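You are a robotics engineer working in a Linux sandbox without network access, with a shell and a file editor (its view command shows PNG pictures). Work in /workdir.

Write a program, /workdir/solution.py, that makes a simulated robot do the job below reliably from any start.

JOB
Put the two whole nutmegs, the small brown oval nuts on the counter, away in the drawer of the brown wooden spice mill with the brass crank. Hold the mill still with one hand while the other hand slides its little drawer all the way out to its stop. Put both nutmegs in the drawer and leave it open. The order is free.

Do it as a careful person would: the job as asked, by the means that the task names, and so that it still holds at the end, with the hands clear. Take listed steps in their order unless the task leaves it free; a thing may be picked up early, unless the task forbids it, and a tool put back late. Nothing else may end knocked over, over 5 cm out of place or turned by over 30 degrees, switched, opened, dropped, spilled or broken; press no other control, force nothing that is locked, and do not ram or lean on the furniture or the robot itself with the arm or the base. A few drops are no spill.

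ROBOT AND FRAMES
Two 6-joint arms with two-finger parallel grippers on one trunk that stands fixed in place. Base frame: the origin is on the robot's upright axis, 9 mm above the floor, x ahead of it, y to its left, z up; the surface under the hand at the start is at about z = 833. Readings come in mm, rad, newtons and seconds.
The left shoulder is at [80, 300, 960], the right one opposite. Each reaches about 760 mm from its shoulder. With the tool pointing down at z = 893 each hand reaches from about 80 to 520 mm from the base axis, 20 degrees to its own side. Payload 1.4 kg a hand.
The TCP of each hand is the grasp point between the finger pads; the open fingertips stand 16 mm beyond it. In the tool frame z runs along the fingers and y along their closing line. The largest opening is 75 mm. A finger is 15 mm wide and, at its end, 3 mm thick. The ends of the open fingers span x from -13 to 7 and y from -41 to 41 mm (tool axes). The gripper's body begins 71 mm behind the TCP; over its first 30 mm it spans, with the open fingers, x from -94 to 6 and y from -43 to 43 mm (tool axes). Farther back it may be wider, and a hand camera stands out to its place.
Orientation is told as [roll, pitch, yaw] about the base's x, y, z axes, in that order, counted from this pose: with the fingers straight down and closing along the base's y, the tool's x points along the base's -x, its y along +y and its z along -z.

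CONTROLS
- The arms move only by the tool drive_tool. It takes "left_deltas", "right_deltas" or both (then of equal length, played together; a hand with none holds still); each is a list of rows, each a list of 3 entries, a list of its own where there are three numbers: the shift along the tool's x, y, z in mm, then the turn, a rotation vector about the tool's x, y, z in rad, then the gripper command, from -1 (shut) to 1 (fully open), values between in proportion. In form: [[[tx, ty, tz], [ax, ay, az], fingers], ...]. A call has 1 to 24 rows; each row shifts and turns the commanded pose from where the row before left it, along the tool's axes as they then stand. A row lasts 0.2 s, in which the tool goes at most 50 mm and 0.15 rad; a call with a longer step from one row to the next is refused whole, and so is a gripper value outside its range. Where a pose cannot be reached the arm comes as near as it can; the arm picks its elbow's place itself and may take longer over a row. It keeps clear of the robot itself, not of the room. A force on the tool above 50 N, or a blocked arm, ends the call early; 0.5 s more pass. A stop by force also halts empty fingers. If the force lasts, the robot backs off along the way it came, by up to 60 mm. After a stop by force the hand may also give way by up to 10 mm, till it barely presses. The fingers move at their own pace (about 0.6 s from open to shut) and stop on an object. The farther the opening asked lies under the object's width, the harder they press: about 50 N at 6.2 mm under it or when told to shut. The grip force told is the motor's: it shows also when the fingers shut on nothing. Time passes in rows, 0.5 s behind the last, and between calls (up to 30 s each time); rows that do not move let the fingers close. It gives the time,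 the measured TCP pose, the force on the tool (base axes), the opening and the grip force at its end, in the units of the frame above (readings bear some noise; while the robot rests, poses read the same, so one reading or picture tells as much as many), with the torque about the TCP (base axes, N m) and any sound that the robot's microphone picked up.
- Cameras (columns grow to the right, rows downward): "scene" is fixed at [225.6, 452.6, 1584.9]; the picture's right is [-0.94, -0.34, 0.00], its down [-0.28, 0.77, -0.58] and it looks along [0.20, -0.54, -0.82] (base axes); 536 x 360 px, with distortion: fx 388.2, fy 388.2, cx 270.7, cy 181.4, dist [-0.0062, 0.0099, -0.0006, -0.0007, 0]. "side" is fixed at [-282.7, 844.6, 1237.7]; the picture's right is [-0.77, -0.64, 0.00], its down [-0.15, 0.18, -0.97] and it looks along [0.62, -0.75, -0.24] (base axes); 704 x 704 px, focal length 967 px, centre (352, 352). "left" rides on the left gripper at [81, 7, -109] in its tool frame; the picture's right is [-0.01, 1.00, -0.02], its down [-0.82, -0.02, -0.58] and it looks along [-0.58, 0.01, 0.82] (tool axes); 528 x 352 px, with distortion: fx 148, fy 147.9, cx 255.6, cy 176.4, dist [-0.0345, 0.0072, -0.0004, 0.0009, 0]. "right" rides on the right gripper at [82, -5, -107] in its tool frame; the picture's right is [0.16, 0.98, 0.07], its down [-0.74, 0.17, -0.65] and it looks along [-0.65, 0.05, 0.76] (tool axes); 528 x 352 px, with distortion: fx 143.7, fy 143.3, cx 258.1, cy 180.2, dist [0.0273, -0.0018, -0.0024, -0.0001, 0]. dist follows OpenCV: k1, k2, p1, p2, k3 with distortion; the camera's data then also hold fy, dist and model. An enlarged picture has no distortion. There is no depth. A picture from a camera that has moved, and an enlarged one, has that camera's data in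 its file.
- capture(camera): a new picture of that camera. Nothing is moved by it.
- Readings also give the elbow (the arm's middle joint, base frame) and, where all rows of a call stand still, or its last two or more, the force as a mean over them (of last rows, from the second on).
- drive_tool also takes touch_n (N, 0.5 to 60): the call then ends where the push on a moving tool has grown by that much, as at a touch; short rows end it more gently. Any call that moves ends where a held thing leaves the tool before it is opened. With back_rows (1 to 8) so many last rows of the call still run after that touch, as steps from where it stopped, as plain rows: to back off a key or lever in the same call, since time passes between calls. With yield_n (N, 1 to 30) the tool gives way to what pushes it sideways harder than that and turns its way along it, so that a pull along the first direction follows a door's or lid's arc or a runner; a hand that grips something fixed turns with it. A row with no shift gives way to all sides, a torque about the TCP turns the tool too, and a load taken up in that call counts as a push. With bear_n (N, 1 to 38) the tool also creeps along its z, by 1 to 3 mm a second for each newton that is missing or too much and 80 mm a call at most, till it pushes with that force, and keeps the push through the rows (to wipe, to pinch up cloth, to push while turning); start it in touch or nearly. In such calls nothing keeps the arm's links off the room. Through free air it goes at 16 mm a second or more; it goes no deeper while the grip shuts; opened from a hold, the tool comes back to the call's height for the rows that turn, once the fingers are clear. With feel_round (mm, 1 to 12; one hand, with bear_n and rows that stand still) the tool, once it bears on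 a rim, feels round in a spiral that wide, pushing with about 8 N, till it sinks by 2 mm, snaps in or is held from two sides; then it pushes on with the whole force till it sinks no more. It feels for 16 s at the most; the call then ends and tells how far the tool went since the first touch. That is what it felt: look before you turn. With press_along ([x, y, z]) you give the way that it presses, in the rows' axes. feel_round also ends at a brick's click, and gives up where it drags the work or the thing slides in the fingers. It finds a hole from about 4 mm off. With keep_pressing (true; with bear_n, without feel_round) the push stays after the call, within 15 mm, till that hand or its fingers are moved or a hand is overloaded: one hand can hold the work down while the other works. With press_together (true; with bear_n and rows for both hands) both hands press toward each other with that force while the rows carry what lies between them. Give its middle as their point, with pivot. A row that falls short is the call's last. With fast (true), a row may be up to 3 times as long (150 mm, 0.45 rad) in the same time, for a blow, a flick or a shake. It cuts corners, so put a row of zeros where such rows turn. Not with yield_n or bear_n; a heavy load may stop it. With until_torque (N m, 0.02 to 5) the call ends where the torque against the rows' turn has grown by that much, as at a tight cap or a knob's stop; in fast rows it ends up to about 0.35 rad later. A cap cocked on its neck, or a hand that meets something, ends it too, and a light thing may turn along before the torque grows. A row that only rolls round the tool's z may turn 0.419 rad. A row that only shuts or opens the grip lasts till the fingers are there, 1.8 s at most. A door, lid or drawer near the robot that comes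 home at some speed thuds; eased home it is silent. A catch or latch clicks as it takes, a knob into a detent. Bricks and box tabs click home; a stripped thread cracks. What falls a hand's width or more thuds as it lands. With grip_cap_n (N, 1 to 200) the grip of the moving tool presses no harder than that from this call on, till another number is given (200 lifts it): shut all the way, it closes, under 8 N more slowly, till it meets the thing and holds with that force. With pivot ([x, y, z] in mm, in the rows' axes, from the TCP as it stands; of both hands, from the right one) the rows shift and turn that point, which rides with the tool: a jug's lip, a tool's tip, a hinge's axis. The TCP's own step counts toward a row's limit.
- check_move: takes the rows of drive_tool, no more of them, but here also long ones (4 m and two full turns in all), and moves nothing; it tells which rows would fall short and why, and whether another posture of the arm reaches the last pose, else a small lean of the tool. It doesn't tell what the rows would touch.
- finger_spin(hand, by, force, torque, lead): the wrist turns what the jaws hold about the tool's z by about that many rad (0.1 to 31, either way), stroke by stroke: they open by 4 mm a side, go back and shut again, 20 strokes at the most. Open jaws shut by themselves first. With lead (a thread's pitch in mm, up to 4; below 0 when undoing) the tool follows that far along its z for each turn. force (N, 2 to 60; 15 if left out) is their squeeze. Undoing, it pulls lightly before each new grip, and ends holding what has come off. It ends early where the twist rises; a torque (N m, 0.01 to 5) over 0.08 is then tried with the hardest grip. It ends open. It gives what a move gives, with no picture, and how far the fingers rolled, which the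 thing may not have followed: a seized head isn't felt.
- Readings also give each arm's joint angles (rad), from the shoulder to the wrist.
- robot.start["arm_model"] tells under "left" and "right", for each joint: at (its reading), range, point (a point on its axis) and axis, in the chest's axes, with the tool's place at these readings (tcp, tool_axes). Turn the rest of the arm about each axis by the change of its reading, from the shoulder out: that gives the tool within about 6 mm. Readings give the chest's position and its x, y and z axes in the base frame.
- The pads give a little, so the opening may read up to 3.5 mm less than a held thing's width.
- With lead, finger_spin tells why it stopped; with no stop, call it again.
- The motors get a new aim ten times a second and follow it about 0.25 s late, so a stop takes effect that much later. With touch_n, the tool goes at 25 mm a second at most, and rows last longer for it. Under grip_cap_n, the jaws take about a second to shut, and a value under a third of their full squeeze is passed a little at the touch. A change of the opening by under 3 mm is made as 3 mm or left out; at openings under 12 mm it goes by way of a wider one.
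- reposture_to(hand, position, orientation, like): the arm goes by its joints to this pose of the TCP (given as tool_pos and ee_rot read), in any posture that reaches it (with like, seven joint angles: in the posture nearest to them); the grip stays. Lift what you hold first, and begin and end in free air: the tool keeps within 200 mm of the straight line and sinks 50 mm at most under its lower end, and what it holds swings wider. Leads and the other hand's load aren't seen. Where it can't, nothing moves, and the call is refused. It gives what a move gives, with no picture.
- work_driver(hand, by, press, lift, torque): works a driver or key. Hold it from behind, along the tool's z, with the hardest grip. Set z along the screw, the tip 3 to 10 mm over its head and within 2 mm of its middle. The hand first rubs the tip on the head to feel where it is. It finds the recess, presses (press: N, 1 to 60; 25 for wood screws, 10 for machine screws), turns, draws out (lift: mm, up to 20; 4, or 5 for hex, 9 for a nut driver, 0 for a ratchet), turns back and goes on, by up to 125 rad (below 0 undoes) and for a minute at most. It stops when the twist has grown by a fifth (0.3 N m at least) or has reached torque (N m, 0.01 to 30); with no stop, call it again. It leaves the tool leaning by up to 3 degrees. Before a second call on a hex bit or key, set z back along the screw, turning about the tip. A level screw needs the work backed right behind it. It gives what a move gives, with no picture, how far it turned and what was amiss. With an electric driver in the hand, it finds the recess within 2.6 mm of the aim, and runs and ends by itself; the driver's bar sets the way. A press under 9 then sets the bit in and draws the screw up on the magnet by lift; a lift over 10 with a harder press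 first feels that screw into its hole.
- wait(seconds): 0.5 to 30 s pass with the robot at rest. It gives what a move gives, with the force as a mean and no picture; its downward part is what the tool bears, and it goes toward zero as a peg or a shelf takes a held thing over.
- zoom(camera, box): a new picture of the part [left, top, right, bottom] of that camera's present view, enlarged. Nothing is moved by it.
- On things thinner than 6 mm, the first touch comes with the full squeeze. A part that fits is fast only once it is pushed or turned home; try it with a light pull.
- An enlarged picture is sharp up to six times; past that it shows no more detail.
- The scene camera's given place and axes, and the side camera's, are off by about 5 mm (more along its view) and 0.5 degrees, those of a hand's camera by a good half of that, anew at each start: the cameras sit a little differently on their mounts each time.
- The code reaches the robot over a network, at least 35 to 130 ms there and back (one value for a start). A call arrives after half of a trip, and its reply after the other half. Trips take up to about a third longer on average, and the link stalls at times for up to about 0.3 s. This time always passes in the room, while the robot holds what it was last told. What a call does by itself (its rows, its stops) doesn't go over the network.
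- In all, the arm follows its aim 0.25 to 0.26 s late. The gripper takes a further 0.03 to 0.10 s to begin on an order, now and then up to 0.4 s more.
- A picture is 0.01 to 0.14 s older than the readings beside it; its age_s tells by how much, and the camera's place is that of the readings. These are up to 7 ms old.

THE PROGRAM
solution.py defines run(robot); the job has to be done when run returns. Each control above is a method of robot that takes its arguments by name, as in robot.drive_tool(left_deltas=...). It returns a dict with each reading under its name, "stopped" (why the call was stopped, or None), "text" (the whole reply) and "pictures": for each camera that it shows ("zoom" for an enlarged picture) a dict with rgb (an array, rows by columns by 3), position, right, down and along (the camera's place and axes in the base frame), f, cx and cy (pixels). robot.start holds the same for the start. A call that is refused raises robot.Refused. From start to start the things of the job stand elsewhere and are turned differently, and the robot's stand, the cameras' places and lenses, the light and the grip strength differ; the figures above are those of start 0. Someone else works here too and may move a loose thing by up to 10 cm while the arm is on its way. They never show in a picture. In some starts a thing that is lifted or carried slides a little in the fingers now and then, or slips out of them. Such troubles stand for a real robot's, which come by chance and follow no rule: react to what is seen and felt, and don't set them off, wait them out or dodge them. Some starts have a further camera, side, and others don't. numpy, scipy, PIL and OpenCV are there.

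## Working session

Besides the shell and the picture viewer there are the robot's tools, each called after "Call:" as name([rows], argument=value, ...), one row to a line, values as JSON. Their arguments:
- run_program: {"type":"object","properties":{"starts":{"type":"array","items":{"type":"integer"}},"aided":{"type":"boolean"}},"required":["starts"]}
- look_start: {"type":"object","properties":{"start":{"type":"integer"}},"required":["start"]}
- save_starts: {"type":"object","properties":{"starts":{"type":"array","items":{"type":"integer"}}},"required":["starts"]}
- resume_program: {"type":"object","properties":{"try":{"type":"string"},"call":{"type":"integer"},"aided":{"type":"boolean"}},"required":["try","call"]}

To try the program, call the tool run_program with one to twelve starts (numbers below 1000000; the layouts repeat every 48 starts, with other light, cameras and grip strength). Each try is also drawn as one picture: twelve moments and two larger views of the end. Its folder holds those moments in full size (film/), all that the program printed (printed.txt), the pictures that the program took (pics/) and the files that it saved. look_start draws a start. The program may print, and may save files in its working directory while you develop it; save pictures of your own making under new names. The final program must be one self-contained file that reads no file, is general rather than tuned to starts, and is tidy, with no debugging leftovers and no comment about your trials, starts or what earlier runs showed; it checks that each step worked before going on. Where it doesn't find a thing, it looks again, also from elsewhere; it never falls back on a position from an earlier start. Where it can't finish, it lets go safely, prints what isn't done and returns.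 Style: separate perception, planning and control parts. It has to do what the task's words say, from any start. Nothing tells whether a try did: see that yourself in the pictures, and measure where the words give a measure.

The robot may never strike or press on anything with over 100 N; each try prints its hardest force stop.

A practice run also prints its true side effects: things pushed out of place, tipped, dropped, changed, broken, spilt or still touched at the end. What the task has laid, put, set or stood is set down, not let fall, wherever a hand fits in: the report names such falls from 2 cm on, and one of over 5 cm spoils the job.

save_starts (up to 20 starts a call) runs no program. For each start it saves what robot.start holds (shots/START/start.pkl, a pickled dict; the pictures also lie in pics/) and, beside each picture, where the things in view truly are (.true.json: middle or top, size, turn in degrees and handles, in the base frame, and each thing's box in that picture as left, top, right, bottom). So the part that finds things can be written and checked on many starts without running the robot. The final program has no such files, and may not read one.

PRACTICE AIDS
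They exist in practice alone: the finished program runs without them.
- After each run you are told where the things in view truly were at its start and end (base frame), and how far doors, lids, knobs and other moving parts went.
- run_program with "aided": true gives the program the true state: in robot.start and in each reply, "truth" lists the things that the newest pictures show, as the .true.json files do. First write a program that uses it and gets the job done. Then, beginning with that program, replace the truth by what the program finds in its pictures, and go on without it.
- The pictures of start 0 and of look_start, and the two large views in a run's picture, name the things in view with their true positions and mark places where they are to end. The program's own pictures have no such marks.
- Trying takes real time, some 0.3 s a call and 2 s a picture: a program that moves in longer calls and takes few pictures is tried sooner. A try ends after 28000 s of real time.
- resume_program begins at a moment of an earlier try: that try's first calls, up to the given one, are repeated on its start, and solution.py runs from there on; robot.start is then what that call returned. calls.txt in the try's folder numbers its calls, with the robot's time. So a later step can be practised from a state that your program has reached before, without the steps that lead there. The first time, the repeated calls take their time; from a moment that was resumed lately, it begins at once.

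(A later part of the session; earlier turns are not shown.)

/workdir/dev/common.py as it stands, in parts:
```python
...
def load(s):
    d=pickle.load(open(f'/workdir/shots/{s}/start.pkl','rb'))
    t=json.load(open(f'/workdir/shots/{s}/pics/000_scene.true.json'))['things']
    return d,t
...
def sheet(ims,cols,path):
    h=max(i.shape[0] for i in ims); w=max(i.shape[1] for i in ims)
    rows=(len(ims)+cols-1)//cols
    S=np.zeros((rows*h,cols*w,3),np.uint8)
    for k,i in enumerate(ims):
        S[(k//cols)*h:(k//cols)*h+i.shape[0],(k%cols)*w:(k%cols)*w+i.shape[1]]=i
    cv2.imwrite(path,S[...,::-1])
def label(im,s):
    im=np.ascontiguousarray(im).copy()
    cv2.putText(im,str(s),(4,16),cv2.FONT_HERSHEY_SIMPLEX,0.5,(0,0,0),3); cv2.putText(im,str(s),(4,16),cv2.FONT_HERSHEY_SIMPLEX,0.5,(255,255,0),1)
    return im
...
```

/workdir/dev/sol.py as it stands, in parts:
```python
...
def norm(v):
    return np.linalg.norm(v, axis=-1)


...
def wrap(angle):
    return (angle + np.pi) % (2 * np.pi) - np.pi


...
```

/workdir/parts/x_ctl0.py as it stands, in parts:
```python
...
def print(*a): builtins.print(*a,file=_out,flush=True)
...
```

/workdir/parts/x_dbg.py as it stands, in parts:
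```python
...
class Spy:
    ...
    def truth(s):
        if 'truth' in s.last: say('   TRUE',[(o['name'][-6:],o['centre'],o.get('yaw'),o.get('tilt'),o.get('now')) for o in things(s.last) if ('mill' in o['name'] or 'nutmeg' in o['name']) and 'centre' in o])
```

```bash
cd /workdir && cat parts/p3_view.py parts/p6_path.py parts/p8_rig.py parts/x_dbg.py
```

```text
# ----------------------------------------------------------------------------------------------
# Perception
# ----------------------------------------------------------------------------------------------

def ramp(value, low, high):
    """0 at low, 1 at high, straight between them."""
    return np.clip((value - low) / (high - low), 0.0, 1.0)


def sample(image, pixels):
    """Image values at fractional pixel places."""
    places = np.asarray(pixels, np.float32).reshape(-1, 2)
    rows = np.zeros((-(-max(len(places), 1) // 512) * 512, 2), np.float32)
    rows[:len(places)] = np.clip(places, -9, 9999)
    values = cv2.remap(image, rows.reshape(-1, 512, 2), None, cv2.INTER_LINEAR, borderMode=cv2.BORDER_REPLICATE)
    return values.reshape((-1,) + image.shape[2:])[:len(places)].reshape(pixels.shape[:-1] + image.shape[2:])


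class View:
    """A picture with its camera's geometry."""

    def __init__(self, picture, doubt=(6.0, 0.009)):
        axes = np.array([picture["right"], picture["down"], picture["along"]]).T
        self.pose = frame(Rotation.from_matrix(axes).as_matrix(), picture["position"])
        self.focal = np.array([picture["f"], picture.get("fy", picture["f"])])
        self.middle = np.array([picture["cx"], picture["cy"]]) - 0.5
        self.dist = np.array(picture.get("dist", np.zeros(5)), float)
        self.rgb = cv2.GaussianBlur(np.asarray(picture["rgb"], np.float32), (0, 0), 0.7)
        self.size = np.array(self.rgb.shape[1::-1])
        self.doubt = np.repeat(doubt, 3)
        self.clear = np.ones(self.rgb.shape[:2], np.float32)
        dots = self.rgb[::3, ::3].reshape(-1, 3)
        dim, bright = np.percentile(dots.min(1), [70, 93])
        self.white = np.median(dots[(dots.min(1) >= dim) & (dots.min(1) <= bright)], 0)
        self.tone = (self.rgb + 3) / (self.white + 3)
        red, green, blue = np.moveaxis(np.log(self.tone), -1, 0)
        self.brown = (ramp(red - blue, 0.2, 0.42) * ramp(red - green, 0.04, 0.16)
                      * ramp(red - green, 0.95, 0.7)).astype(np.float32)
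        self.wood = (self.brown * ramp(red - green, 0.14, 0.27) * ramp(green, -0.5, -0.85)).astype(np.float32)

    def pixels(self, local):
        """Pixels of points given in the camera's axes."""
        flat = local[..., :2] / np.maximum(local[..., 2:], 1e-3)
        x, y = np.moveaxis(np.clip(flat, -2.5, 2.5), -1, 0)
        k1, k2, p1, p2, k3 = self.dist
        r2 = np.minimum(x * x + y * y, 6.0)
        bent = flat * (1 + r2 * (k1 + r2 * (k2 + r2 * k3)))[..., None]
        bent += np.stack([2 * p1 * x * y + p2 * (r2 + 2 * x * x), p1 * (r2 + 2 * y * y) + 2 * p2 * x * y], -1)
        return self.middle + self.focal * bent

    def project(self, points):
        return self.pixels((np.asarray(points, float) - self.pose[:3, 3]) @ self.pose[:3, :3])

    def hide(self, centres, radii):
        """Mark what these balls cover as not seen."""
        local = apply(inverse(self.pose), centres)
        circle = heading(np.arange(14) * np.pi / 7)
        for centre, radius in zip(local, radii):
            if norm(centre) > 1.05 * radius and centre[2] > 0:
                axes = tool_frame(centre, centre, [0.6, 0.8, 0])
                rim = apply(axes, circle * radius / np.sqrt(1 - (radius / norm(centre)) ** 2))
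                rim[:, 2] = np.maximum(rim[:, 2], 0.1 * norm(rim))
                cv2.fillPoly(self.clear, [np.round(self.pixels(rim)).astype(np.int32)], 0.0)

    def shows(self, pixels, border=1):
        return np.all((pixels >= border) & (pixels <= self.size - 1 - border), -1)


@dataclass
class Outline:
    """Visible outline points of the mill's parts, in the mill's own axes."""
    points: np.ndarray
    normals: np.ndarray
    names: np.ndarray
    outer: np.ndarray

    def keep(self, which):
        return Outline(self.points[which], self.normals[which], self.names[which], self.outer[which])


def mill_outline(mill, eye, spacing=4.0):
    """The mill's outline against the room, and that of brass against wood, as seen from a place."""
    eye = mill.local(eye)
    points, normals, names, fans = [], [], [], {}
    for name, part in MILL.items():
        corners = part.corners() + mill.shift_of(name)
        centre = corners.mean(0)
        rays = (corners - eye) @ tool_frame(eye, centre - eye, [0.31, 0.17, -0.93])[:3, :3]
        flat = rays[:, :2] / np.maximum(rays[:, 2:], 1.0)
        ring = corners[cv2.convexHull(flat.astype(np.float32), returnPoints=False)[:, 0]]
        sides = np.roll(ring, -1, 0) - ring
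        outward = unit(np.cross(sides, ring - eye))
        outward *= np.sign(np.sum(outward * (ring - centre), -1))[:, None]
        ends = np.cumsum(norm(sides))
        along = np.arange(spacing / 2, ends[-1], spacing)
        k = np.searchsorted(ends, along)
        points.append(ring[k] + sides[k] - unit(sides[k]) * (ends[k] - along)[:, None] + part.edge * outward[k])
        normals.append(outward[k])
        names += [name] * len(k)
        fans[name] = outward, centre, norm(corners - centre).max() + part.edge
    points, normals, names = np.concatenate(points), np.concatenate(normals), np.array(names)
    rays = points + 1.5 * normals - eye
    seen, outer, on_wood = np.ones(len(points), bool), np.ones(len(points), bool), np.zeros(len(points), bool)
    for name, (outward, centre, radius) in fans.items():
        part = MILL[name]
        k = np.flatnonzero(((rays @ outward.T).max(1) < part.edge + 0.5) & (names != name))
        way = unit(rays[k])
        ranges = (way @ (centre - eye))[:, None] + np.linspace(-radius, radius, 25)
        depth = part.distance(eye - mill.shift_of(name) + ranges[..., None] * way[:, None])
        nearest = ranges[np.arange(len(k)), np.maximum(depth, 0).argmin(1)]
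        seen[k] &= (nearest > norm(rays[k])) & (part.distance(points[k] - mill.shift_of(name)) > 1.0)
        outer[k] = False
        on_wood[k] |= name in WOOD
    return Outline(points, normals, names, outer).keep(seen & (outer | (on_wood != np.isin(names, WOOD))))


def place_outline(view, mill, outline, pose):
    """Pixels of outline points, their outward directions there, and the pixels to a nominal mm."""
    to_camera = inverse(pose)
    pixels = view.pixels(apply(to_camera, mill.world(outline.points)))
    tangents = unit(np.cross(outline.normals, outline.points - mill.local(pose[:3, 3])))
    out, on = (view.pixels(apply(to_camera, mill.world(outline.points + step))) - pixels
               for step in (outline.normals, tangents))
    across = unit(on[:, ::-1] * [1, -1])
    gain = np.sum(out * across, -1)
    return pixels, across * np.sign(gain)[:, None], np.maximum(np.abs(gain), 1e-3)


def match_edges(view, mill, pose, reach):
    """For each outline point in view, the likeliest edge with the mill's colour on its inner side."""
    outline = mill_outline(mill, pose[:3, 3])
    pixels, across, gain = place_outline(view, mill, outline, pose)
    usable = view.shows(pixels, 3) & (sample(view.clear, pixels) > 0.9)
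    outline, pixels, across, gain = outline.keep(usable), pixels[usable], across[usable], gain[usable]
    span = np.clip(reach * gain, 2.0, 45.0)
    steps = np.arange(-np.ceil(span.max(initial=2)) - 4, np.ceil(span.max(initial=2)) + 5)
    line = pixels[:, None] + steps[:, None] * across[:, None]
    band = line + np.array([-1.2, 0, 1.2])[:, None, None, None] * (across[:, ::-1] * [1, -1])[:, None]
    slope = norm(np.gradient(sample(view.tone, band).mean(0), axis=1))
    brown = ndimage.uniform_filter1d(sample(view.brown, band).mean(0), 3, axis=1)
    merit = np.tanh(slope / 0.09) * np.roll(brown, 2, 1) * (1 - 0.7 * np.roll(brown, -3, 1))
    merit *= (slope >= np.roll(slope, 1, 1)) & (slope >= np.roll(slope, -1, 1)) & (np.abs(steps) <= span[:, None])
    merit *= sample(view.clear, line) > 0.9
    rows = np.arange(len(pixels))
    best = np.clip((merit * np.exp(-(steps / span[:, None]) ** 2)).argmax(1), 1, len(steps) - 2)
    before, peak, after = (slope[rows, best + k] for k in (-1, 0, 1))
    offset = steps[best] + np.clip((after - before) / np.maximum(4 * peak - 2 * before - 2 * after, 1e-6), -0.5, 0.5)
    return outline, pixels + offset[:, None] * across, across, gain, merit[rows, best]


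@dataclass
class Fit:
    """A fitted mill, the corrected camera poses, and for each picture the share and number of matched points."""
    mill: Mill
    poses: list
    shares: np.ndarray
    counts: np.ndarray


def fit_mill(views, mill, doubt, reaches=(14, 10, 7, 5, 3.5, 2.5), first=None):
    """Fit the mill's outline to the edges in pictures; mill and cameras each give way by their doubt."""
    sigma = np.concatenate([doubt] + [view.doubt for view in views])
    state = np.zeros(len(sigma)) if first is None else first / np.maximum(sigma, 1e-9)

    def unpack(x):
        step = x * sigma
        return mill.changed(step), [view.pose @ frame(turn(part[3:]), part[:3])
                                    for view, part in zip(views, step[8:].reshape(-1, 6))]

    def misses(x):
        moved, poses = unpack(x)
        found = []
        for view, pose, (outline, edges, across, gain, _) in zip(views, poses, matches):
            points = outline.points + np.outer(np.isin(outline.names, DRAWER), [moved.slide - now.slide, 0, 0])
            pixels = view.pixels(apply(inverse(pose), moved.world(points)))
            found.append(np.sum((pixels - edges) * across, -1) / np.hypot(gain, 0.7))
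        return found

    for reach in reaches:
        now, poses = unpack(state)
        matches = [match_edges(view, now, pose, reach) for view, pose in zip(views, poses)]
        merit = np.concatenate([match[-1] for match in matches])
        start, miss = state, np.concatenate(misses(state))
        slopes = np.stack([(np.concatenate(misses(state + 1e-3 * e)) - miss) / 1e-3 if s else 0 * miss
                           for e, s in zip(np.eye(len(state)), sigma)], -1)
        for _ in range(6):
            weight = 0.5 * merit / (1 + ((miss + slopes @ (state - start)) / (0.4 * reach)) ** 2) ** 2
            weighted = slopes.T * weight * (2.5 / reach) ** 2
            state = np.linalg.solve(weighted @ slopes + np.eye(len(state)), weighted @ (slopes @ start - miss))
    good = [(np.abs(miss) < 1.3) & (match[-1] > 0.08) for miss, match in zip(misses(state), matches)]
    return Fit(*unpack(state), np.array([g.sum() / max(len(g), 1) for g in good]), np.array([g.sum() for g in good]))


def contrast(view, mill, outline, poses, shade):
    """For each camera pose, how much more of the shade lies just inside the mill's outline than just outside."""
    to_camera = inverse(poses)
    inner, outer = (view.pixels(apply(to_camera, mill.world(outline.points + step * outline.normals)))
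                    for step in (-3.0, 4.5))
    usable = view.shows(inner) * view.shows(outer) * sample(view.clear, inner) * sample(view.clear, outer)
    return np.sum(usable * (sample(shade, inner) - sample(shade, outer)), -1) / (usable.sum(-1) + 0.3 * usable.shape[-1] + 1)


def grid(*axes):
    """All combinations of the values, one flat array for each axis."""
    return [values.ravel() for values in np.meshgrid(*axes, indexing="ij")]


def rough_turn(view, mill):
    """The turn of the camera, within its doubt, that lays the mill's outline best over the picture."""
    outline = mill_outline(mill, view.pose[:3, 3], 7.0)
    steps = np.linspace(-2.4, 2.4, 21)
    turns = np.stack(grid(steps, steps, [-1.5, -0.75, 0, 0.75, 1.5]), -1)
    score = contrast(view, mill, outline.keep(outline.outer), view.pose @ frame(turn(turns * view.doubt[3:])), view.brown)
    return turns[np.argmax(score - 0.004 * norm(turns) ** 2)] * view.doubt[3:]


JOINT_WEIGHT = np.array([1.0, 1.0, 0.8, 0.5, 0.4, 0.25])


def joint_gap(a, b):
    return norm((a - b) * JOINT_WEIGHT)


def joint_line(a, b, step=0.025):
    return np.linspace(a, b, int(joint_gap(a, b) / step) + 2)


def find_path(arm, start, goal, clearance, margin=25.0, rounds=400):
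    """Joint waypoints from start to goal that keep a margin, less near the ends if these are tight; None if none is found."""
    at_start, at_goal = clearance(np.array([start, goal])) - 2.0
    random = np.random.default_rng(0)

    def free(line):
        wanted = np.minimum(at_start + 45 * joint_gap(line, start), at_goal + 45 * joint_gap(line, goal))
        return clearance(line) >= np.minimum(wanted, margin)

    def grow(tree, target):
        branch = min(tree, key=lambda nodes: joint_gap(nodes[-1], target))
        line = joint_line(branch[-1], target)
        count = np.cumprod(free(line)).sum()
        if count == len(line) or count > 3:
            tree.append(branch + [line[count - 1 if count == len(line) else count - 2]])
        return count == len(line)

    trees = [[start]], [[goal]]
    for attempt in range(rounds):
        near, far = trees[attempt % 2], trees[1 - attempt % 2]
        if grow(far, near[-1][-1]):
            break
        spread = min(0.12 + 0.01 * attempt, 0.6) / np.sqrt(JOINT_WEIGHT)
        target = start + random.random() * (goal - start) + spread * random.normal([0, -0.6, 0, 0, 0, 0])
        grow(far, np.clip(target, arm.low + 0.15, arm.high - 0.15))
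    else:
        return None
    path = trees[0][-1] + trees[1][-1][-2::-1]
    for _ in range(30 if len(path) > 2 else 0):
        i, j = np.sort(random.choice(len(path) - 1, 2, replace=False))
        a, b = (path[k] + random.random() * (path[k + 1] - path[k]) for k in (i, j))
        if free(joint_line(a, b)).all():
            path = path[:i + 1] + [a, b] + path[j + 1:]
    return path


# ----------------------------------------------------------------------------------------------
# Control
# ----------------------------------------------------------------------------------------------

FULL_OPENING = 75.0


class Rig:
    """The robot's arms and cameras: keeps track of the commanded poses and of where the hands truly are."""

    def __init__(self, robot):
        self.robot = robot
        self.state = robot.start
        chest = np.array(self.state["chest position"])
        self.aim = {hand: self.reading(hand) for hand in HANDS}
        self.bodies = {hand: Body(Arm(self.state["arm_model"][hand], chest),
                                  inverse(self.aim[hand]) @ View(self.state["pictures"][hand]).pose) for hand in HANDS}
        self.opening = {hand: FULL_OPENING for hand in HANDS}
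        self.error = {hand: frame() for hand in HANDS}

    def reading(self, hand):
        """The tool's pose as the motors tell it."""
        axes = Rotation.from_euler("xyz", self.state[hand + "_ee_rot"]).as_matrix() * [-1, 1, -1]
        return frame(axes, self.state[hand + "_tool_pos"])

    def pose(self, hand):
        """The tool's pose as corrected by the last look."""
        return self.reading(hand) @ self.error[hand]

    def joints(self, hand):
        return self.bodies[hand].arm.solve(self.reading(hand))[0]

    def width(self, hand):
        return self.state[hand + "_width"]

    def force(self, hand):
        return np.array(self.state[hand + "_contact_force"])

    def balls(self, hand):
        return self.bodies[hand].balls(self.joints(hand), self.width(hand))

    def play(self, hand, aims, **options):
        """Command these poses, one a row. False if the robot stopped or fell short."""
        grip = float(np.clip(2 * self.opening[hand] / FULL_OPENING - 1, -1, 1))
        for first in range(0, len(aims), 24):
            rows = []
            for aim in aims[first:first + 24]:
                step = inverse(self.aim[hand]) @ aim
                rows.append([step[:3, 3].tolist(), turn_vector(step[:3, :3]).tolist(), grip])
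                self.aim[hand] = aim
            self.state = self.robot.drive_tool(**{hand + "_deltas": rows}, **options)
            if self.state["stopped"] or "out of reach" in self.state["text"]:
                self.aim[hand] = self.reading(hand)
                return False
        return True

    def sweep(self, hand, aims, pace, **options):
        """Run through closely spaced poses at up to pace mm a row, easing in and out."""
        aims = np.concatenate([self.aim[hand][None], aims])
        steps = inverse(aims[:-1]) @ aims[1:]
        cost = np.maximum(norm(steps[:, :3, 3]) / pace, norm(turn_vector(steps[:, :3, :3])) / min(pace / 200, 0.13))
        done = np.concatenate([[0], np.cumsum(cost + 1e-6)])
        count = int(np.ceil(done[-1])) + (2 if done[-1] > 1.5 else 0)
        speed = np.minimum(np.minimum(np.arange(count) + 1, count - np.arange(count)), 3)
        places = np.interp(np.cumsum(speed) / speed.sum() * done[-1], done, np.arange(len(aims)))
        index = np.minimum(places.astype(int), len(aims) - 2)
        return self.play(hand, [between(aims[k], aims[k + 1], at - k) for k, at in zip(index, places)], **options)

    def shift(self, hand, start, end, pace=10.0, **options):
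        """Move the commanded pose in a straight line, by as much as lies between two true poses."""
        way = between(start, end, np.linspace(0, 1, 9)[1:])
        return self.sweep(hand, way @ inverse(start) @ self.aim[hand], pace, **options)

    def move(self, hand, target, pace=10.0, within=1.5, tries=3):
        """Go straight to a true pose, then work off what the soft joints leave."""
        self.shift(hand, self.pose(hand), target, pace)
        for _ in range(tries - 1):
            distance, angle = gap(self.pose(hand), target)
            if (distance < within and angle < 0.02) or distance > 20:
                break
            self.shift(hand, self.pose(hand), between(self.pose(hand), target, 0.8), pace)
        return gap(self.pose(hand), target)[0]

    def follow(self, hand, path, pace=35.0):
        """Run along joint waypoints."""
        line = np.concatenate([joint_line(a, b, 0.01)[1:] for a, b in zip(path, path[1:])])
        return self.sweep(hand, self.bodies[hand].arm.pose(line), pace)

    def fingers(self, hand, opening, **options):
        self.opening[hand] = opening
        self.play(hand, [self.aim[hand]] * 3, **options)
        return self.width(hand)

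    def view(self, camera, box=None):
        """A new picture, enlarged if a box is given, with the robot's own arms masked out."""
        if box is None:
            picture = self.robot.capture(camera=camera)["pictures"][camera]
        else:
            picture = self.robot.zoom(camera=camera, box=[int(edge) for edge in box])["pictures"]["zoom"]
        view = View(picture, (12.0, 0.06)) if camera in HANDS else View(picture)
        for hand in HANDS:
            centres, radii = self.balls(hand)
            view.hide(centres, radii + (4 if hand == camera else 14))
        return view


import pickle, builtins, time
np.set_printoptions(precision=1,suppress=True,linewidth=200)
_out=open("out.txt","w")
def say(*a): builtins.print(*a,file=_out,flush=True)
def things(r):
    T=r['truth']; return T['things'] if isinstance(T,dict) else T
def true_mill(r):
    m=[o for o in things(r) if o['name']=='spice mill'][0]
    return Mill(frame(turn(UP*np.radians(m['yaw']-90)),[*m['centre'][:2],m['foot_top_z'][0]]),(m['size'][0]/120+m['size'][2]/142.2)/2)
class Spy:
    def __init__(s,robot): s.r=robot; s.start=robot.start; s.Refused=robot.Refused; s.log=[('start',{},robot.start)]; s.last=None
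    def __getattr__(s,name):
        def call(**kw):
            R=getattr(s.r,name)(**kw); s.log.append((name,kw,R)); s.last=R
            if name=='drive_tool':
                for h in HANDS:
                    if h+'_deltas' in kw:
                        extra=[l for l in R['text'].split('\n') if not l.startswith(('t:','left_','right_','chest')) and 'joints allow' not in l]
                        say('   #%d %s n%d t%.0f'%(len(s.log)-1,h[0],len(kw[h+'_deltas']),R['t']),np.array(R[h+'_tool_pos']),'F',np.array(R[h+'_contact_force']),'w',R[h+'_width'],int(R[h+'_grip_force']),' | '.join(extra)[:260])
            else: say('   #%d'%(len(s.log)-1),name,kw if name!='check_move' else '')
            return R
        return call
    def save(s): pickle.dump(s.log,open('log.pkl','wb'))
    def truth(s):
        if 'truth' in s.last: say('   TRUE',[(o['name'][-6:],o['centre'],o.get('yaw'),o.get('tilt'),o.get('now')) for o in things(s.last) if ('mill' in o['name'] or 'nutmeg' in o['name']) and 'centre' in o])
```

```bash
cd /workdir && cat dev/common.py dev/lib.py dev/feas.py dev/show.sh dev/calib.py; cat parts/e3.py; cat parts/e4.py
```

```text
import pickle, json, glob, os, numpy as np, cv2
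def load(s):
    d=pickle.load(open(f'/workdir/shots/{s}/start.pkl','rb'))
    t=json.load(open(f'/workdir/shots/{s}/pics/000_scene.true.json'))['things']
    return d,t
def starts():
    return sorted(int(os.path.basename(p)) for p in glob.glob('/workdir/shots/*'))
def sheet(ims,cols,path):
    h=max(i.shape[0] for i in ims); w=max(i.shape[1] for i in ims)
    rows=(len(ims)+cols-1)//cols
    S=np.zeros((rows*h,cols*w,3),np.uint8)
    for k,i in enumerate(ims):
        S[(k//cols)*h:(k//cols)*h+i.shape[0],(k%cols)*w:(k%cols)*w+i.shape[1]]=i
    cv2.imwrite(path,S[...,::-1])
def label(im,s):
    im=np.ascontiguousarray(im).copy()
    cv2.putText(im,str(s),(4,16),cv2.FONT_HERSHEY_SIMPLEX,0.5,(0,0,0),3); cv2.putText(im,str(s),(4,16),cv2.FONT_HERSHEY_SIMPLEX,0.5,(255,255,0),1)
    return im
def truth(t):
    m=[o for o in t if o['name']=='spice mill'][0]
    nuts=[o for o in t if o['name']=='nutmeg']
    ang=np.radians(m['yaw']-90)
    return dict(c=np.array(m['centre'][:2]),z=m['foot_top_z'][0],s=m['size'][0]/120,ang=ang,size=m['size'],nuts=[np.array(n['centre']) for n in nuts],nutyaw=[n['yaw'] for n in nuts],nutsize=[n['size'] for n in nuts])
from common import *
import sys, time
np.set_printoptions(precision=2,suppress=True,linewidth=170)
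open('/workdir/dev/sol.py','w').write(''.join(open(f).read() for f in sorted(glob.glob('/workdir/parts/p*.py'))))
from sol import *
import sol
def tmill(s):
    T=truth(load(s)[1]); return Mill(frame(turn(UP*T['ang']),[*T['c'],T['z']]),(T['size'][0]/120+T['size'][2]/142.2)/2)
def draw(v,mill,pose=None,k=1):
    pose=v.pose if pose is None else pose
    im=cv2.resize((255*(v.rgb/255)**.7*(0.7+0.3*v.clear[...,None]*np.array([1,1,0])+np.array([0,0,.3]))).astype(np.uint8),None,fx=k,fy=k,interpolation=cv2.INTER_CUBIC)
    o=mill_outline(mill,pose[:3,3]); px=place_outline(v,mill,o,pose)[0]
    for p,ou in zip(px,o.outer):
        if abs(p).max()<5000: cv2.circle(im,tuple((((p+.5)*k-.5)*16).astype(int)),14,(0,255,0) if ou else (0,255,255),-1,16,4)
    return im
from lib import *
d=load(0)[0]
FD=np.diag([-1.,1,-1])
B={}
for h in HANDS:
    T=frame(Rotation.from_euler("xyz", d[h + "_ee_rot"]).as_matrix() @ FD, d[h + "_tool_pos"])
    B[h]=Body(Arm(d['arm_model'][h],np.array(d['chest position'])),inverse(T)@View(d['pictures'][h]).pose)
def grid(*a): return [g.ravel() for g in np.meshgrid(*a,indexing='ij')]
R=np.radians
def hand_clear(T,w,mill,skip=(),floor=True):
    c,r=B['left'].hand(w); P=apply(T,c)
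    m=np.where(np.arange(len(r))<2*len(FINGER),1+np.clip(-c[:,2],0,99)*0.07,7)
    a=(mill.distance(P,skip)-r-m).min(-1)
    return np.minimum(a,(P[...,2]-mill.pose[2,3]-r-m).min(-1)) if floor else a
def rims(s):
    az,lean,flip=grid(R(np.arange(-180,180,7.5)),R(np.arange(-60,61,10)),[1,-1])
    r=heading(az); t=np.cross(UP,r); a=R(28)
    down=-np.cos(a)*UP-np.sin(a)*r; n=np.cos(a)*r-np.sin(a)*UP
    T=tool_frame(s*(41.5*r+125.8*UP)+6*down,np.cos(lean)[:,None]*down+np.sin(lean)[:,None]*t,flip[:,None]*n)
    m=Mill(frame(),s)
    ok=np.all([hand_clear(T@frame(position=[0,0,-k]),22,m)>0 for k in (0,15,30)],0)
    return T[ok],np.degrees(np.c_[az,lean,flip])[ok]
def knobs(s):
    el,az,roll=grid(R(np.arange(0,91,7.5)),R(np.arange(-105,106,7.5)),R(np.arange(0,360,15)))
    z=-np.cos(el)[:,None]*heading(az)-np.sin(el)[:,None]*UP
    T=tool_frame(s*np.array([73,0,30.3]),z,heading(az+np.pi/2))@frame(turn(roll[:,None]*UP),[0,0,-6])
    skew=np.degrees(np.arcsin(abs(T[:,0,1]))); T=T[skew<10]; par=np.degrees(np.c_[el,az,roll])[skew<10]
    ok=hand_clear(T,38,Mill(frame(),s))>0
    return T[ok],par[ok]
def drops(s):
    el,az,roll=grid(R(np.arange(15,91,7.5)),R(np.arange(-180,180,10)),R(np.arange(0,360,15)))
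    z=-np.cos(el)[:,None]*heading(az)-np.sin(el)[:,None]*UP
    out=[];pp=[]
    for fall in (3,15,35):
        T=tool_frame(s*np.array([88,0,24])+fall*UP,z,heading(az+np.pi/2))@frame(turn(roll[:,None]*UP),[0,0,-7])
        ok=hand_clear(T,28,Mill(frame(),s,TRAVEL))>0
        out.append(T[ok]); pp.append(np.c_[np.degrees(np.c_[el,az,roll]),el*0+fall][ok])
    return np.concatenate(out),np.concatenate(pp)
def picks(s):
    el,az,roll=grid(R(np.arange(15,91,5)),R(np.arange(-180,180,10)),R(np.arange(0,360,10)))
    z=-np.cos(el)[:,None]*heading(az)-np.sin(el)[:,None]*UP
    T=tool_frame(s*np.array([0,0,10]),z,heading(az+np.pi/2))@frame(turn(roll[:,None]*UP),[0,0,-7])
    c,r=B['left'].hand(36); P=apply(T,c)
    ok=(P[...,2]-r-np.where(r>12,6,-1.5)).min(-1)>0
    return T[ok],np.degrees(np.c_[el,az,roll])[ok]
if __name__=='__main__':
  cache={}
  for st in range(48):
    m=tmill(st); s=1.02 if m.scale<1.08 else 1.14
    if s not in cache:
        cache[s]=rims(s),knobs(s),drops(s),picks(s); print([len(c[0]) for c in cache[s]]); print(sorted(set(np.round(cache[s][0][1][:,0]).astype(int).tolist())))
    (Tr,pr),(Tk,pk),(Td,pd),(Tp,pp)=cache[s]
    line='%2d'%st
    for h in HANDS:
        A=B[h].arm; ok=lambda T:A.solve(T)[1]>0.06
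        r=ok(m.pose@Tr)&ok(shifted(m.pose@Tr,25*UP))
        k=ok(m.pose@Tk)&ok(m.pose@shifted(Tk,[TRAVEL*s+10,0,0]))
        dd=ok(m.pose@Td)&ok(shifted(m.pose@Td,35*UP))
        line+=' | %s rim %3d lean %3s knob %3d drop %4d fall %2s nuts'%(h[0],r.sum(),int(abs(pr[r,1]).min()+.5) if r.any() else '-',k.sum(),dd.sum(),int(pd[dd,3].min()) if dd.any() else '-')
        for n in truth(load(st)[1])['nuts']:
            p=ok(shifted(Tp,[n[0],n[1],m.pose[2,3]])); line+=' %2s'%(int(pp[p,0].max()+.5) if p.any() else '-')
    print(line)
sed -e "s/('nutmeg'[^)]*),\? \?//g; s/('drawer', \[[^]]*\], None, None,/(drawer/; s/(' crank', \[[^]]*\], None, None,/(crank/; s/\.0\b//g" | cut -c1-200
from lib import *
names='ph ce lw l0 l1 r0 r1 hz p0 p1 b0 b1 bw hr h0 h1 cw c0 c1 cl hy g0 g1 gr0 gr1 fx fw f0 f1 sr k0 k1 kr kz pe le'.split()
x0=np.array([8,52,56,78,86,23,43,122,-46,-41,135,141,3,11,141,153,6,146,152,65,65,152,187,10,12,55,41,10,50,4.5,68,78,10,30,3,3.])
def build(x):
    p=dict(zip(names,x)); g=lambda k:p[k]
    MILL.update({"plinth":Block((-60,-60,0),(60,60,g('ph')),g('pe')),"case":Block((-g('ce'),-g('ce'),6),(g('ce'),g('ce'),82),1.),
    "lid":Block((-g('lw'),-g('lw'),g('l0')),(g('lw'),g('lw'),g('l1')),g('le')),"hopper":Cone((0,0,g('l1')),2,g('hz')-g('l1'),(g('r0'),g('r1')),.7),
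    "post":Block((g('p0'),-g('bw'),118),(g('p1'),g('bw'),g('b1'))),"bar":Block((g('p0'),-g('bw'),g('b0')),(0,g('bw'),g('b1'))),
    "hub":Cone((0,0,g('h0')),2,g('h1')-g('h0'),(g('hr'),)*2,1.5),"crank":Block((-g('cw'),0,g('c0')),(g('cw'),g('cl'),g('c1')),1.5),
    "handle":Cone((0,g('hy'),g('g0')),2,g('g1')-g('g0'),(g('gr0'),g('gr1')),2.),"front":Block((47,-g('fw'),g('f0')),(g('fx'),g('fw'),g('f1')),1.5),
    "stem":Cone((52,0,g('kz')),0,g('k0')-51,(g('sr'),)*2,.5),"knob":Cone((g('k0'),0,g('kz')),0,g('k1')-g('k0'),(g('kr'),)*2,3.)})
data=[]
for s in (0,37,6,21):
    for c,R in pickle.load(open(f'../runs/004_start{s}/z.pkl','rb')):
        if (s,c) not in((0,'side'),(21,'side')): data.append([View(R['pictures']['zoom']),tmill(s)])
for l in pickle.load(open('../runs/006_start2/log.pkl','rb')):
    if l[0]=='g': data.append([View(l[3]['pictures']['zoom']),Mill(frame(turn(UP*np.radians(78)),[530,-43,863]),tmill(2).scale)])
for s in range(48):
    d=load(s)[0]
    for c in ('scene','side'):
        if c in d['pictures']:
            v=View(d['pictures'][c]); m=tmill(s)
            if v.focal[0]/norm(v.pose[:3,3]-m.pose[:3,3])>0.55: data.append([v,m])
x=x0.copy()
for it in range(4):
    build(x); H=np.eye(len(x))/4; b=H@(x0-x); used=0; sh=[]
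    for v,m in data:
        F=fit_mill([v],m,np.array([1,1,1,0,0,.01,.003,0])); sh.append(F.shares[0])
        if F.shares[0]<0.5: continue
        used+=1
        o,e,ac,gain,mer=match_edges(v,F.mill,F.poses[0],3.5)
        px=place_outline(v,F.mill,o,F.poses[0])[0]
        r=np.sum((e-px)*ac,1)/gain
        J=np.zeros((len(r),len(x)))
        M0=dict(MILL)
        def sup():
            out=np.zeros(len(r))
            for n,p in MILL.items():
                k=o.names==n
                if not k.any(): continue
                if isinstance(p,Cone):
                    p0=M0[n]; t=np.clip((o.points[k][:,p.axis]-p0.foot[p.axis])/p0.length,0,1); d=(o.normals[k]@p.corners().T).reshape(-1,2,32).max(2)
                    out[k]=d[:,0]*(1-t)+d[:,1]*t+p.edge
                else: out[k]=(o.normals[k]@p.corners().T).max(1)+p.edge
            return out
        s0=sup()
        for j in range(len(x)):
            build(x+0.05*np.eye(len(x))[j]); J[:,j]=(sup()-s0)/0.05
        build(x)
        N=np.c_[o.normals,np.cross(o.points,o.normals)[:,2]/100,np.sum(o.points*o.normals,1)/100]
        w=mer/(1+(r/1.5)**2)**2/(0.3+(0.8/gain)**2)
        A=np.linalg.inv((N.T*w)@N+np.diag([.01,.01,.01,1,1])); JN=(J.T*w)@N
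        H+=(J.T*w)@J-JN@A@JN.T; b+=(J.T*w)@r-JN@A@((N.T*w)@r)
    x=x+np.linalg.solve(H,b); print(used,np.round(sh[:12],2),np.median(sh))
print({n:(round(float(a),1)) for n,a in zip(names,x)})
build(x)
ims=[]
for v,m in [data[k] for k in (2,4)]:
    F=fit_mill([v],m,np.array([1,1,1,0,0,.01,.003,0])); ims.append(draw(v,F.mill,F.poses[0]))
sheet(ims,2,'../pics/z.png')
R_=np.radians
def run(robot):
    robot=Spy(robot)
    try: main(robot)
    finally: robot.save()
def main(robot):
    rig=Rig(robot); mill=true_mill(robot.start); s=mill.scale; z0=mill.pose[2,3]; S={'mill':mill}
    def clear(h):
        oc,orad=rig.balls(other(h))
        def f(q):
            c,r=rig.bodies[h].balls(q,rig.width(h))
            d=np.minimum(S['mill'].distance(c),c[...,2]-z0)-r
            return np.minimum(d.min(-1),(norm(c[...,::3,None,:]-oc[::2])-r[::3,None]-orad[::2]).min((-1,-2))-10)
        return f
    def travel(h,T):
        A=rig.bodies[h].arm; q,sl=A.solve(T@inverse(rig.error[h]))
        p=find_path(A,rig.joints(h),q,clear(h)); say('travel',h,sl,None if p is None else len(p))
        if p is not None: rig.follow(h,p)
    def look(h,doubt=np.zeros(8)):
        v=rig.view(h); read=v.pose.copy(); v.pose=rig.pose(h)@rig.bodies[h].camera
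        F=fit_mill([v],S['mill'],doubt,first=np.r_[np.zeros(11),rough_turn(v,S['mill'])])
        E=inverse(rig.reading(h))@F.poses[0]@inverse(rig.bodies[h].camera)
        say('look',h,F.shares*100,F.counts,E[:3,3],np.degrees(turn_vector(E[:3,:3])))
        if F.shares[0]>.5: rig.error[h]=E
    def zoom(cam='scene'):
        v=View(robot.start['pictures'][cam]); c=S['mill'].world([20,0,90]); p=v.project(c); r=v.focal[0]*150/norm(c-v.pose[:3,3])
        rig.view(cam,[*np.maximum(p-r,0),*np.minimum(p+r,v.size)]); robot.truth()
    rng=np.random.default_rng(1)
    for h in HANDS:
        A=rig.bodies[h].arm; home=shifted(rig.pose(h),[-60,0,80])
        n=0
        while n<9:
            q=rng.uniform(A.low+.2,A.high-.2); T=A.pose(q); C=T@rig.bodies[h].camera; l=apply(inverse(C),mill.world([0,0,70]))
            if 150<l[2]<300 and abs(l[0])<.5*l[2] and -.6*l[2]<l[1]<-.15*l[2] and C[2,3]>z0+120 and clear(h)(q[None])[0]>30:
                rig.opening[h]=[75,40,20][n%3]
                travel(h,T@rig.error[h]); look(h); n+=1
        rig.error[h]=frame(); travel(h,home)
    h='right'; A=rig.bodies[h].arm
    az,lean,flip=grid(R_(np.arange(-180,180,7.5)),R_(np.arange(-60,61,10)),[1,-1])
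    r=heading(az); t=np.cross(UP,r); a=R_(28)
    down=-np.cos(a)*UP-np.sin(a)*r; n=np.cos(a)*r-np.sin(a)*UP
    T=mill.pose@tool_frame(s*(41.5*r+125.8*UP)+6*down,np.cos(lean)[:,None]*down+np.sin(lean)[:,None]*t,flip[:,None]*n)
    back=frame(position=[0,0,-50])
    c,rad=rig.bodies[h].hand(22)
    cl=np.min([(mill.distance(apply(T@frame(position=[0,0,-k]),c),('hopper',))-rad).min(-1) for k in (0,15,30)],0)
    sl=np.min([A.solve(X)[1] for X in (T,T@back,shifted(T,40*UP))],0)
    k=np.argmax(np.minimum(cl,8)/8+np.minimum(sl,.2)*10-abs(lean)); say('grip',np.degrees([az[k],lean[k]]),flip[k],cl[k],sl[k]); G=T[k]
    rig.opening[h]=22
    travel(h,G@back); look(h); rig.move(h,G@frame(position=[0,0,-35])); look(h)
    say(rig.move(h,G,6)); look(h); zoom()
    rig.fingers(h,0); zoom(); look(h)
    G=rig.pose(h)
    rig.move(h,shifted(G,30*UP),5); zoom(); zoom('side')
    rig.view(h)
    D=frame(position=[-60,-20,30])@mill.pose@frame(turn(UP*R_(40)))@inverse(mill.pose)
    say(A.solve(D@G))
    rig.move(h,D@G,10); zoom(); robot.wait(seconds=20); zoom();rig.view(h)
    rig.move(h,shifted(D@G,-30*UP),5,tries=1); zoom()
    S['mill']=mill=true_mill(robot.last); mill.pose[2,3]=z0
    h='left'; A=rig.bodies[h].arm
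    el,az,roll=grid(R_(np.arange(0,91,7.5)),R_(np.arange(-105,106,7.5)),R_(np.arange(0,360,15)))
    z=-np.cos(el)[:,None]*heading(az)-np.sin(el)[:,None]*UP
    T=tool_frame(s*np.array([73,0,30.3]),z,heading(az+np.pi/2))@frame(turn(roll[:,None]*UP),[0,0,-6])
    T=mill.pose@T[abs(T[:,0,1])<.1]; u=mill.pose[:3,0]
    sl=np.min([A.solve(X)[1] for X in (T,T@back,shifted(T,80*u))],0)
    cl=clear(h)(A.solve(T)[0]); k=np.argmax(np.minimum(cl,8)/8+np.minimum(sl,.2)*10-abs(T[:,2,1])); K=T[k]; say('knob',cl[k],sl[k],K[:3,2])
    rig.opening[h]=40
    travel(h,shifted(K,45*u+10*UP)); look(h); rig.move(h,shifted(K,25*u)); look(h); rig.move(h,K,6); look(h)
    rig.fingers(h,0); zoom()
    for i in range(9):
        rig.shift(h,K,shifted(K,10*u),4); robot.truth(); say('lag',(rig.aim[h]-rig.reading(h))[:3,3]@u,'F',rig.force(h)@u,rig.force('right')@u)
    zoom(); zoom('side'); rig.view(h)
    rig.shift(h,K,shifted(K,-10*u),4)
    rig.fingers(h,40); rig.move(h,shifted(rig.pose(h),35*u+30*UP)); rig.view(h)
    rig.fingers('right',22); rig.move('right',rig.pose('right')@back); zoom(); zoom('side')
R_=np.radians
def run(robot):
    robot=Spy(robot)
    try: main(robot)
    finally: robot.save()
def main(robot):
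    rig=Rig(robot); mill=true_mill(robot.start); s=mill.scale; z0=mill.pose[2,3]; S={'mill':mill}
    def clear(h):
        oc,orad=rig.balls(other(h))
        def f(q):
            c,r=rig.bodies[h].balls(q,rig.width(h))
            d=np.minimum(S['mill'].distance(c),c[...,2]-z0)-r
            return np.minimum(d.min(-1),(norm(c[...,::3,None,:]-oc[::2])-r[::3,None]-orad[::2]).min((-1,-2))-10)
        return f
    def travel(h,T):
        A=rig.bodies[h].arm; q,sl=A.solve(T@inverse(rig.error[h]))
        p=find_path(A,rig.joints(h),q,clear(h)); say('travel',h,sl,None if p is None else len(p))
        if p is not None: rig.follow(h,p)
    def look(h,doubt=np.zeros(8)):
        v=rig.view(h); read=v.pose.copy(); v.pose=rig.pose(h)@rig.bodies[h].camera
        F=fit_mill([v],S['mill'],doubt,first=np.r_[np.zeros(11),rough_turn(v,S['mill'])])
        E=inverse(rig.reading(h))@F.poses[0]@inverse(rig.bodies[h].camera)
        say('look',h,F.shares*100,F.counts,E[:3,3],np.degrees(turn_vector(E[:3,:3])))
        if F.shares[0]>.5: rig.error[h]=E
    def zoom(cam='scene'):
        v=View(robot.start['pictures'][cam]); c=S['mill'].world([20,0,90]); p=v.project(c); r=v.focal[0]*150/norm(c-v.pose[:3,3])
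        rig.view(cam,[*np.maximum(p-r,0),*np.minimum(p+r,v.size)]); robot.truth()
    h='left'; A=rig.bodies[h].arm
    rig.move(h,shifted(rig.pose(h),[-30,-40,110]),25,tries=1)
    rig.follow(h,[rig.joints(h),np.array([0.2,-0.2,1.2,1.2,0,0])])
    def inhand(tag):
        v=rig.view(h); v.pose=rig.pose(h)@rig.bodies[h].camera; m=Mill(rig.pose(h)@S['rel'],s); v.doubt=np.array([20,20,20,.1,.1,.1])
        F=fit_mill([v],m,np.zeros(8),first=np.r_[np.zeros(11),rough_turn(v,m)])
        rel=rig.bodies[h].camera@inverse(F.poses[0])@m.pose; d=rel@inverse(S['rel0']); S['rel']=rel
        say('inhand',tag,F.shares*100,d[:3,3],np.degrees(turn_vector(d[:3,:3])),'sag',(rig.aim[h]-rig.reading(h))[:3,3],np.degrees(gap(rig.aim[h],rig.reading(h))[1])); robot.truth()
    def carry(M,n=3):
        for i in range(n): rig.shift(h,rig.pose(h),M@inverse(S['rel']),6)
    for want,depth in ((0,12),(40,10),(60,8)):
        az,lean,flip=grid(R_(np.arange(-180,180,7.5)),R_([-want,want]),[1,-1])
        r=heading(az); t=np.cross(UP,r); a=R_(28)
        down=-np.cos(a)*UP-np.sin(a)*r; n=np.cos(a)*r-np.sin(a)*UP
        T=mill.pose@tool_frame(s*(41.5*r+125.8*UP)+depth*down,np.cos(lean)[:,None]*down+np.sin(lean)[:,None]*t,flip[:,None]*n)@frame(position=[8,0,0])
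        back=frame(position=[0,0,-55])
        c,rad=rig.bodies[h].hand(22)
        cl=np.min([(mill.distance(apply(T@frame(position=[0,0,-k]),c),('hopper',))-rad).min(-1) for k in (0,15,30)],0)
        cl2=np.min([(mill.distance(apply(shifted(T,-k*down@mill.pose[:3,:3].T),c))-rad).min(-1) for k in (0,15,30)],0)
        sl=np.min([A.solve(X)[1] for X in (T,T@back,shifted(T,70*UP))],0)
        k=np.argmax(np.minimum(cl,5)/5+np.minimum(cl2,2)/3+np.minimum(sl,.15)*10); say('grip',np.degrees([az[k],lean[k]]),flip[k],cl[k],cl2[k],sl[k]); G=T[k]; out=-mill.pose[:3,:3]@down[k]
        rig.opening[h]=22
        travel(h,shifted(G,65*out)); look(h); rig.move(h,shifted(G,45*out)); look(h)
        rig.move(h,G,6); look(h); S['rel']=S['rel0']=inverse(rig.pose(h))@mill.pose; aim=rig.aim[h]
        rig.fingers(h,0); inhand('gripped')
        carry(shifted(mill.pose,20*UP)); inhand('lifted'); zoom()
        carry(shifted(mill.pose,20*UP),2); inhand('level')
        robot.wait(seconds=25); inhand('waited')
        carry(shifted(mill.pose,3*UP),1); inhand('low')
        rig.shift(h,G,shifted(G,-(rig.aim[h]-rig.reading(h))[:3,3]),5); inhand('down')
        rig.sweep(h,between(rig.aim[h],rig.reading(h),[.5,1]),4); inhand('relaxed')
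        rig.fingers(h,22); rig.move(h,shifted(rig.pose(h),60*out),tries=1); zoom()
        S['mill']=mill=true_mill(robot.last)
```

View /workdir/start0/pics/000_scene.png

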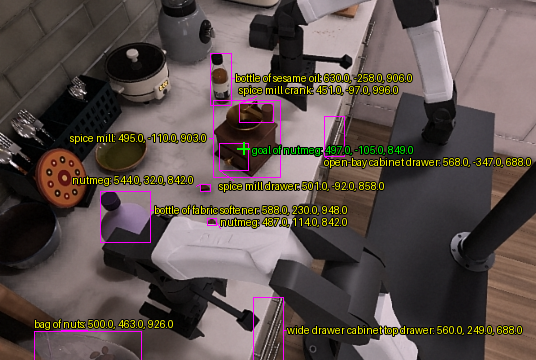

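View /workdir/start0/pics/000_side.png

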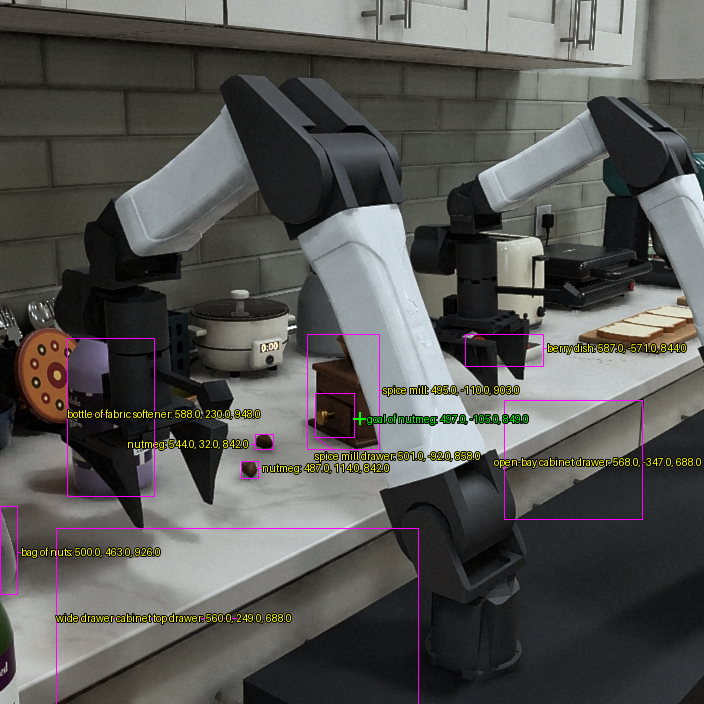

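```bash
cd /workdir/dev && cat > a.py <<'E'
from lib import *
ims=[]
for s in range(48):
    d,t=load(s); T=truth(t)
    print(s,'z%d s%.2f'%(T['z'],T['s']),'mill',T['c'].astype(int),'dir %d'%np.degrees(wrap(T['ang'])),'nuts',[n[:2].astype(int).tolist() for n in T['nuts']],'dL %d dR %d'%(norm(T['c']-[60,300]),norm(T['c']-[60,-300])),'hz',int(d['left_tool_pos'][0]),int(d['left_tool_pos'][2]),int(d['right_tool_pos'][0]),int(d['right_tool_pos'][2]))
    ims.append(label(cv2.resize(d['pictures']['scene']['rgb'],(400,268),interpolation=cv2.INTER_AREA),s))
sheet(ims[:24],4,'../pics/a.png'); sheet(ims[24:],4,'../pics/b.png')
E
python3 a.py
```

```text
0 z833 s1.00 mill [ 495 -110] dir 73 nuts [[544, 32], [487, 114]] dL 597 dR 474 hz 397 886 397 884
1 z876 s1.04 mill [555 -78] dir -173 nuts [[633, 220], [544, 229]] dL 622 dR 542 hz 307 885 305 884
2 z863 s1.02 mill [517 -65] dir 73 nuts [[586, 168], [469, 84]] dL 584 dR 513 hz 398 887 399 885
3 z973 s1.16 mill [384 638] dir -6 nuts [[273, 847], [144, 639]] dL 468 dR 992 hz 153 1032 398 884
4 z854 s1.02 mill [582 -93] dir -45 nuts [[648, 62], [558, 45]] dL 653 dR 561 hz 397 885 393 884
5 z944 s1.12 mill [ 555 -105] dir -133 nuts [[632, 253], [592, 158]] dL 639 dR 532 hz 305 885 397 884
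6 z970 s1.16 mill [460 305] dir 45 nuts [[551, 463], [488, 566]] dL 400 dR 725 hz 243 1033 397 884
7 z855 s1.01 mill [ 463 -188] dir 173 nuts [[512, 45], [602, 37]] dL 632 dR 418 hz 396 885 380 885
8 z878 s1.04 mill [ 510 -202] dir -15 nuts [[639, 10], [436, 85]] dL 674 dR 460 hz 306 884 305 884
9 z945 s1.12 mill [ 296 -609] dir -95 nuts [[611, -541], [557, -366]] dL 939 dR 388 hz 306 1032 80 1035
10 z890 s1.05 mill [ 403 -232] dir 2 nuts [[581, 71], [412, 66]] dL 632 dR 349 hz 298 1033 236 1034
11 z975 s1.16 mill [ 333 -549] dir -8 nuts [[601, -454], [524, -307]] dL 891 dR 369 hz 397 884 495 1036
12 z950 s1.12 mill [580 272] dir -114 nuts [[477, 432], [489, 502]] dL 520 dR 773 hz 237 1034 397 884
13 z979 s1.16 mill [ 478 -299] dir -11 nuts [[581, 80], [599, 47]] dL 730 dR 418 hz 308 1032 237 1033
14 z979 s1.15 mill [300 711] dir -76 nuts [[48, 649], [175, 738]] dL 475 dR 1039 hz 398 884 396 884
15 z881 s1.05 mill [ 586 -189] dir -29 nuts [[573, 54], [420, 0]] dL 718 dR 537 hz 306 884 306 884
16 z952 s1.12 mill [ 626 -137] dir 131 nuts [[696, 136], [530, 64]] dL 715 dR 589 hz 306 884 305 884
17 z889 s1.05 mill [ 451 -265] dir 38 nuts [[561, 125], [497, -15]] dL 687 dR 392 hz 299 892 299 889
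18 z977 s1.17 mill [527 442] dir -98 nuts [[367, 742], [380, 589]] dL 488 dR 876 hz 300 868 395 884
19 z964 s1.14 mill [ 639 -360] dir 129 nuts [[694, 9], [519, -148]] dL 877 dR 582 hz 302 888 302 884
20 z970 s1.14 mill [367 598] dir 88 nuts [[363, 809], [170, 609]] dL 427 dR 949 hz 154 1033 396 884
21 z871 s1.04 mill [505 -41] dir -35 nuts [[663, -14], [459, 135]] dL 560 dR 514 hz 306 884 307 884
22 z854 s1.01 mill [559 -53] dir 99 nuts [[523, 97], [510, 128]] dL 611 dR 556 hz 397 885 397 884
23 z938 s1.12 mill [434 -83] dir 34 nuts [[586, 153], [590, 69]] dL 535 dR 432 hz 306 1033 236 1034
24 z956 s1.14 mill [ 630 -275] dir -180 nuts [[655, 264], [503, -16]] dL 809 dR 570 hz 307 884 302 884
25 z860 s1.02 mill [ 509 -106] dir -92 nuts [[615, 175], [535, 65]] dL 605 dR 489 hz 399 885 397 884
26 z875 s1.03 mill [ 477 -184] dir 29 nuts [[599, 66], [437, 65]] dL 638 dR 432 hz 308 885 305 884
27 z958 s1.13 mill [540 330] dir -149 nuts [[368, 567], [439, 592]] dL 480 dR 792 hz 237 1034 398 884
28 z973 s1.16 mill [458 493] dir 11 nuts [[412, 704], [263, 781]] dL 442 dR 887 hz 396 885 398 884
29 z888 s1.04 mill [ 522 -154] dir 126 nuts [[704, 129], [436, 230]] dL 647 dR 484 hz 306 1032 235 1033
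30 z852 s1.01 mill [ 444 -155] dir -2 nuts [[506, 219], [534, 1]] dL 595 dR 410 hz 398 885 396 884
31 z875 s1.04 mill [609 -76] dir -54 nuts [[673, 117], [605, 109]] dL 665 dR 592 hz 306 1033 236 1034
32 z875 s1.03 mill [ 451 -199] dir 54 nuts [[470, -44], [529, 3]] dL 633 dR 403 hz 305 885 306 884
33 z982 s1.16 mill [514 -78] dir 89 nuts [[674, 66], [590, 225]] dL 590 dR 505 hz 238 1034 305 884
34 z852 s1.01 mill [585 -80] dir 17 nuts [[477, 91], [398, -27]] dL 648 dR 569 hz 395 887 396 884
35 z848 s1.00 mill [ 453 -233] dir -174 nuts [[511, 165], [448, 34]] dL 662 dR 398 hz 397 885 378 884
36 z863 s1.02 mill [477 -60] dir 107 nuts [[647, 32], [620, -40]] dL 550 dR 481 hz 396 885 302 883
37 z969 s1.14 mill [ 245 -686] dir -151 nuts [[475, -587], [562, -472]] dL 1003 dR 428 hz 305 1033 80 1032
38 z947 s1.13 mill [ 543 -388] dir 9 nuts [[592, -125], [616, -232]] dL 840 dR 490 hz 304 1032 238 1033
39 z983 s1.16 mill [ 653 -109] dir 163 nuts [[816, 228], [688, 188]] dL 720 dR 623 hz 396 883 397 884
40 z979 s1.16 mill [371 733] dir -147 nuts [[63, 808], [74, 655]] dL 533 dR 1078 hz 396 885 393 884
41 z965 s1.15 mill [520 473] dir -52 nuts [[279, 619], [306, 658]] dL 491 dR 899 hz 236 1034 398 884
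42 z863 s1.03 mill [ 433 -160] dir 136 nuts [[536, 70], [454, 16]] dL 592 dR 398 hz 306 885 306 884
43 z951 s1.13 mill [458 638] dir -162 nuts [[58, 832], [81, 665]] dL 522 dR 1018 hz 161 985 398 884
44 z942 s1.12 mill [ 618 -141] dir -149 nuts [[553, 212], [585, 238]] dL 711 dR 580 hz 237 1034 298 884
45 z965 s1.13 mill [ 618 -177] dir 142 nuts [[708, 194], [654, 13]] dL 734 dR 571 hz 300 863 307 884
46 z878 s1.03 mill [ 585 -161] dir -142 nuts [[598, 13], [510, 39]] dL 698 dR 543 hz 302 893 305 884
47 z949 s1.13 mill [ 535 -521] dir -26 nuts [[602, -365], [542, -261]] dL 948 dR 523 hz 303 1032 236 1034
```

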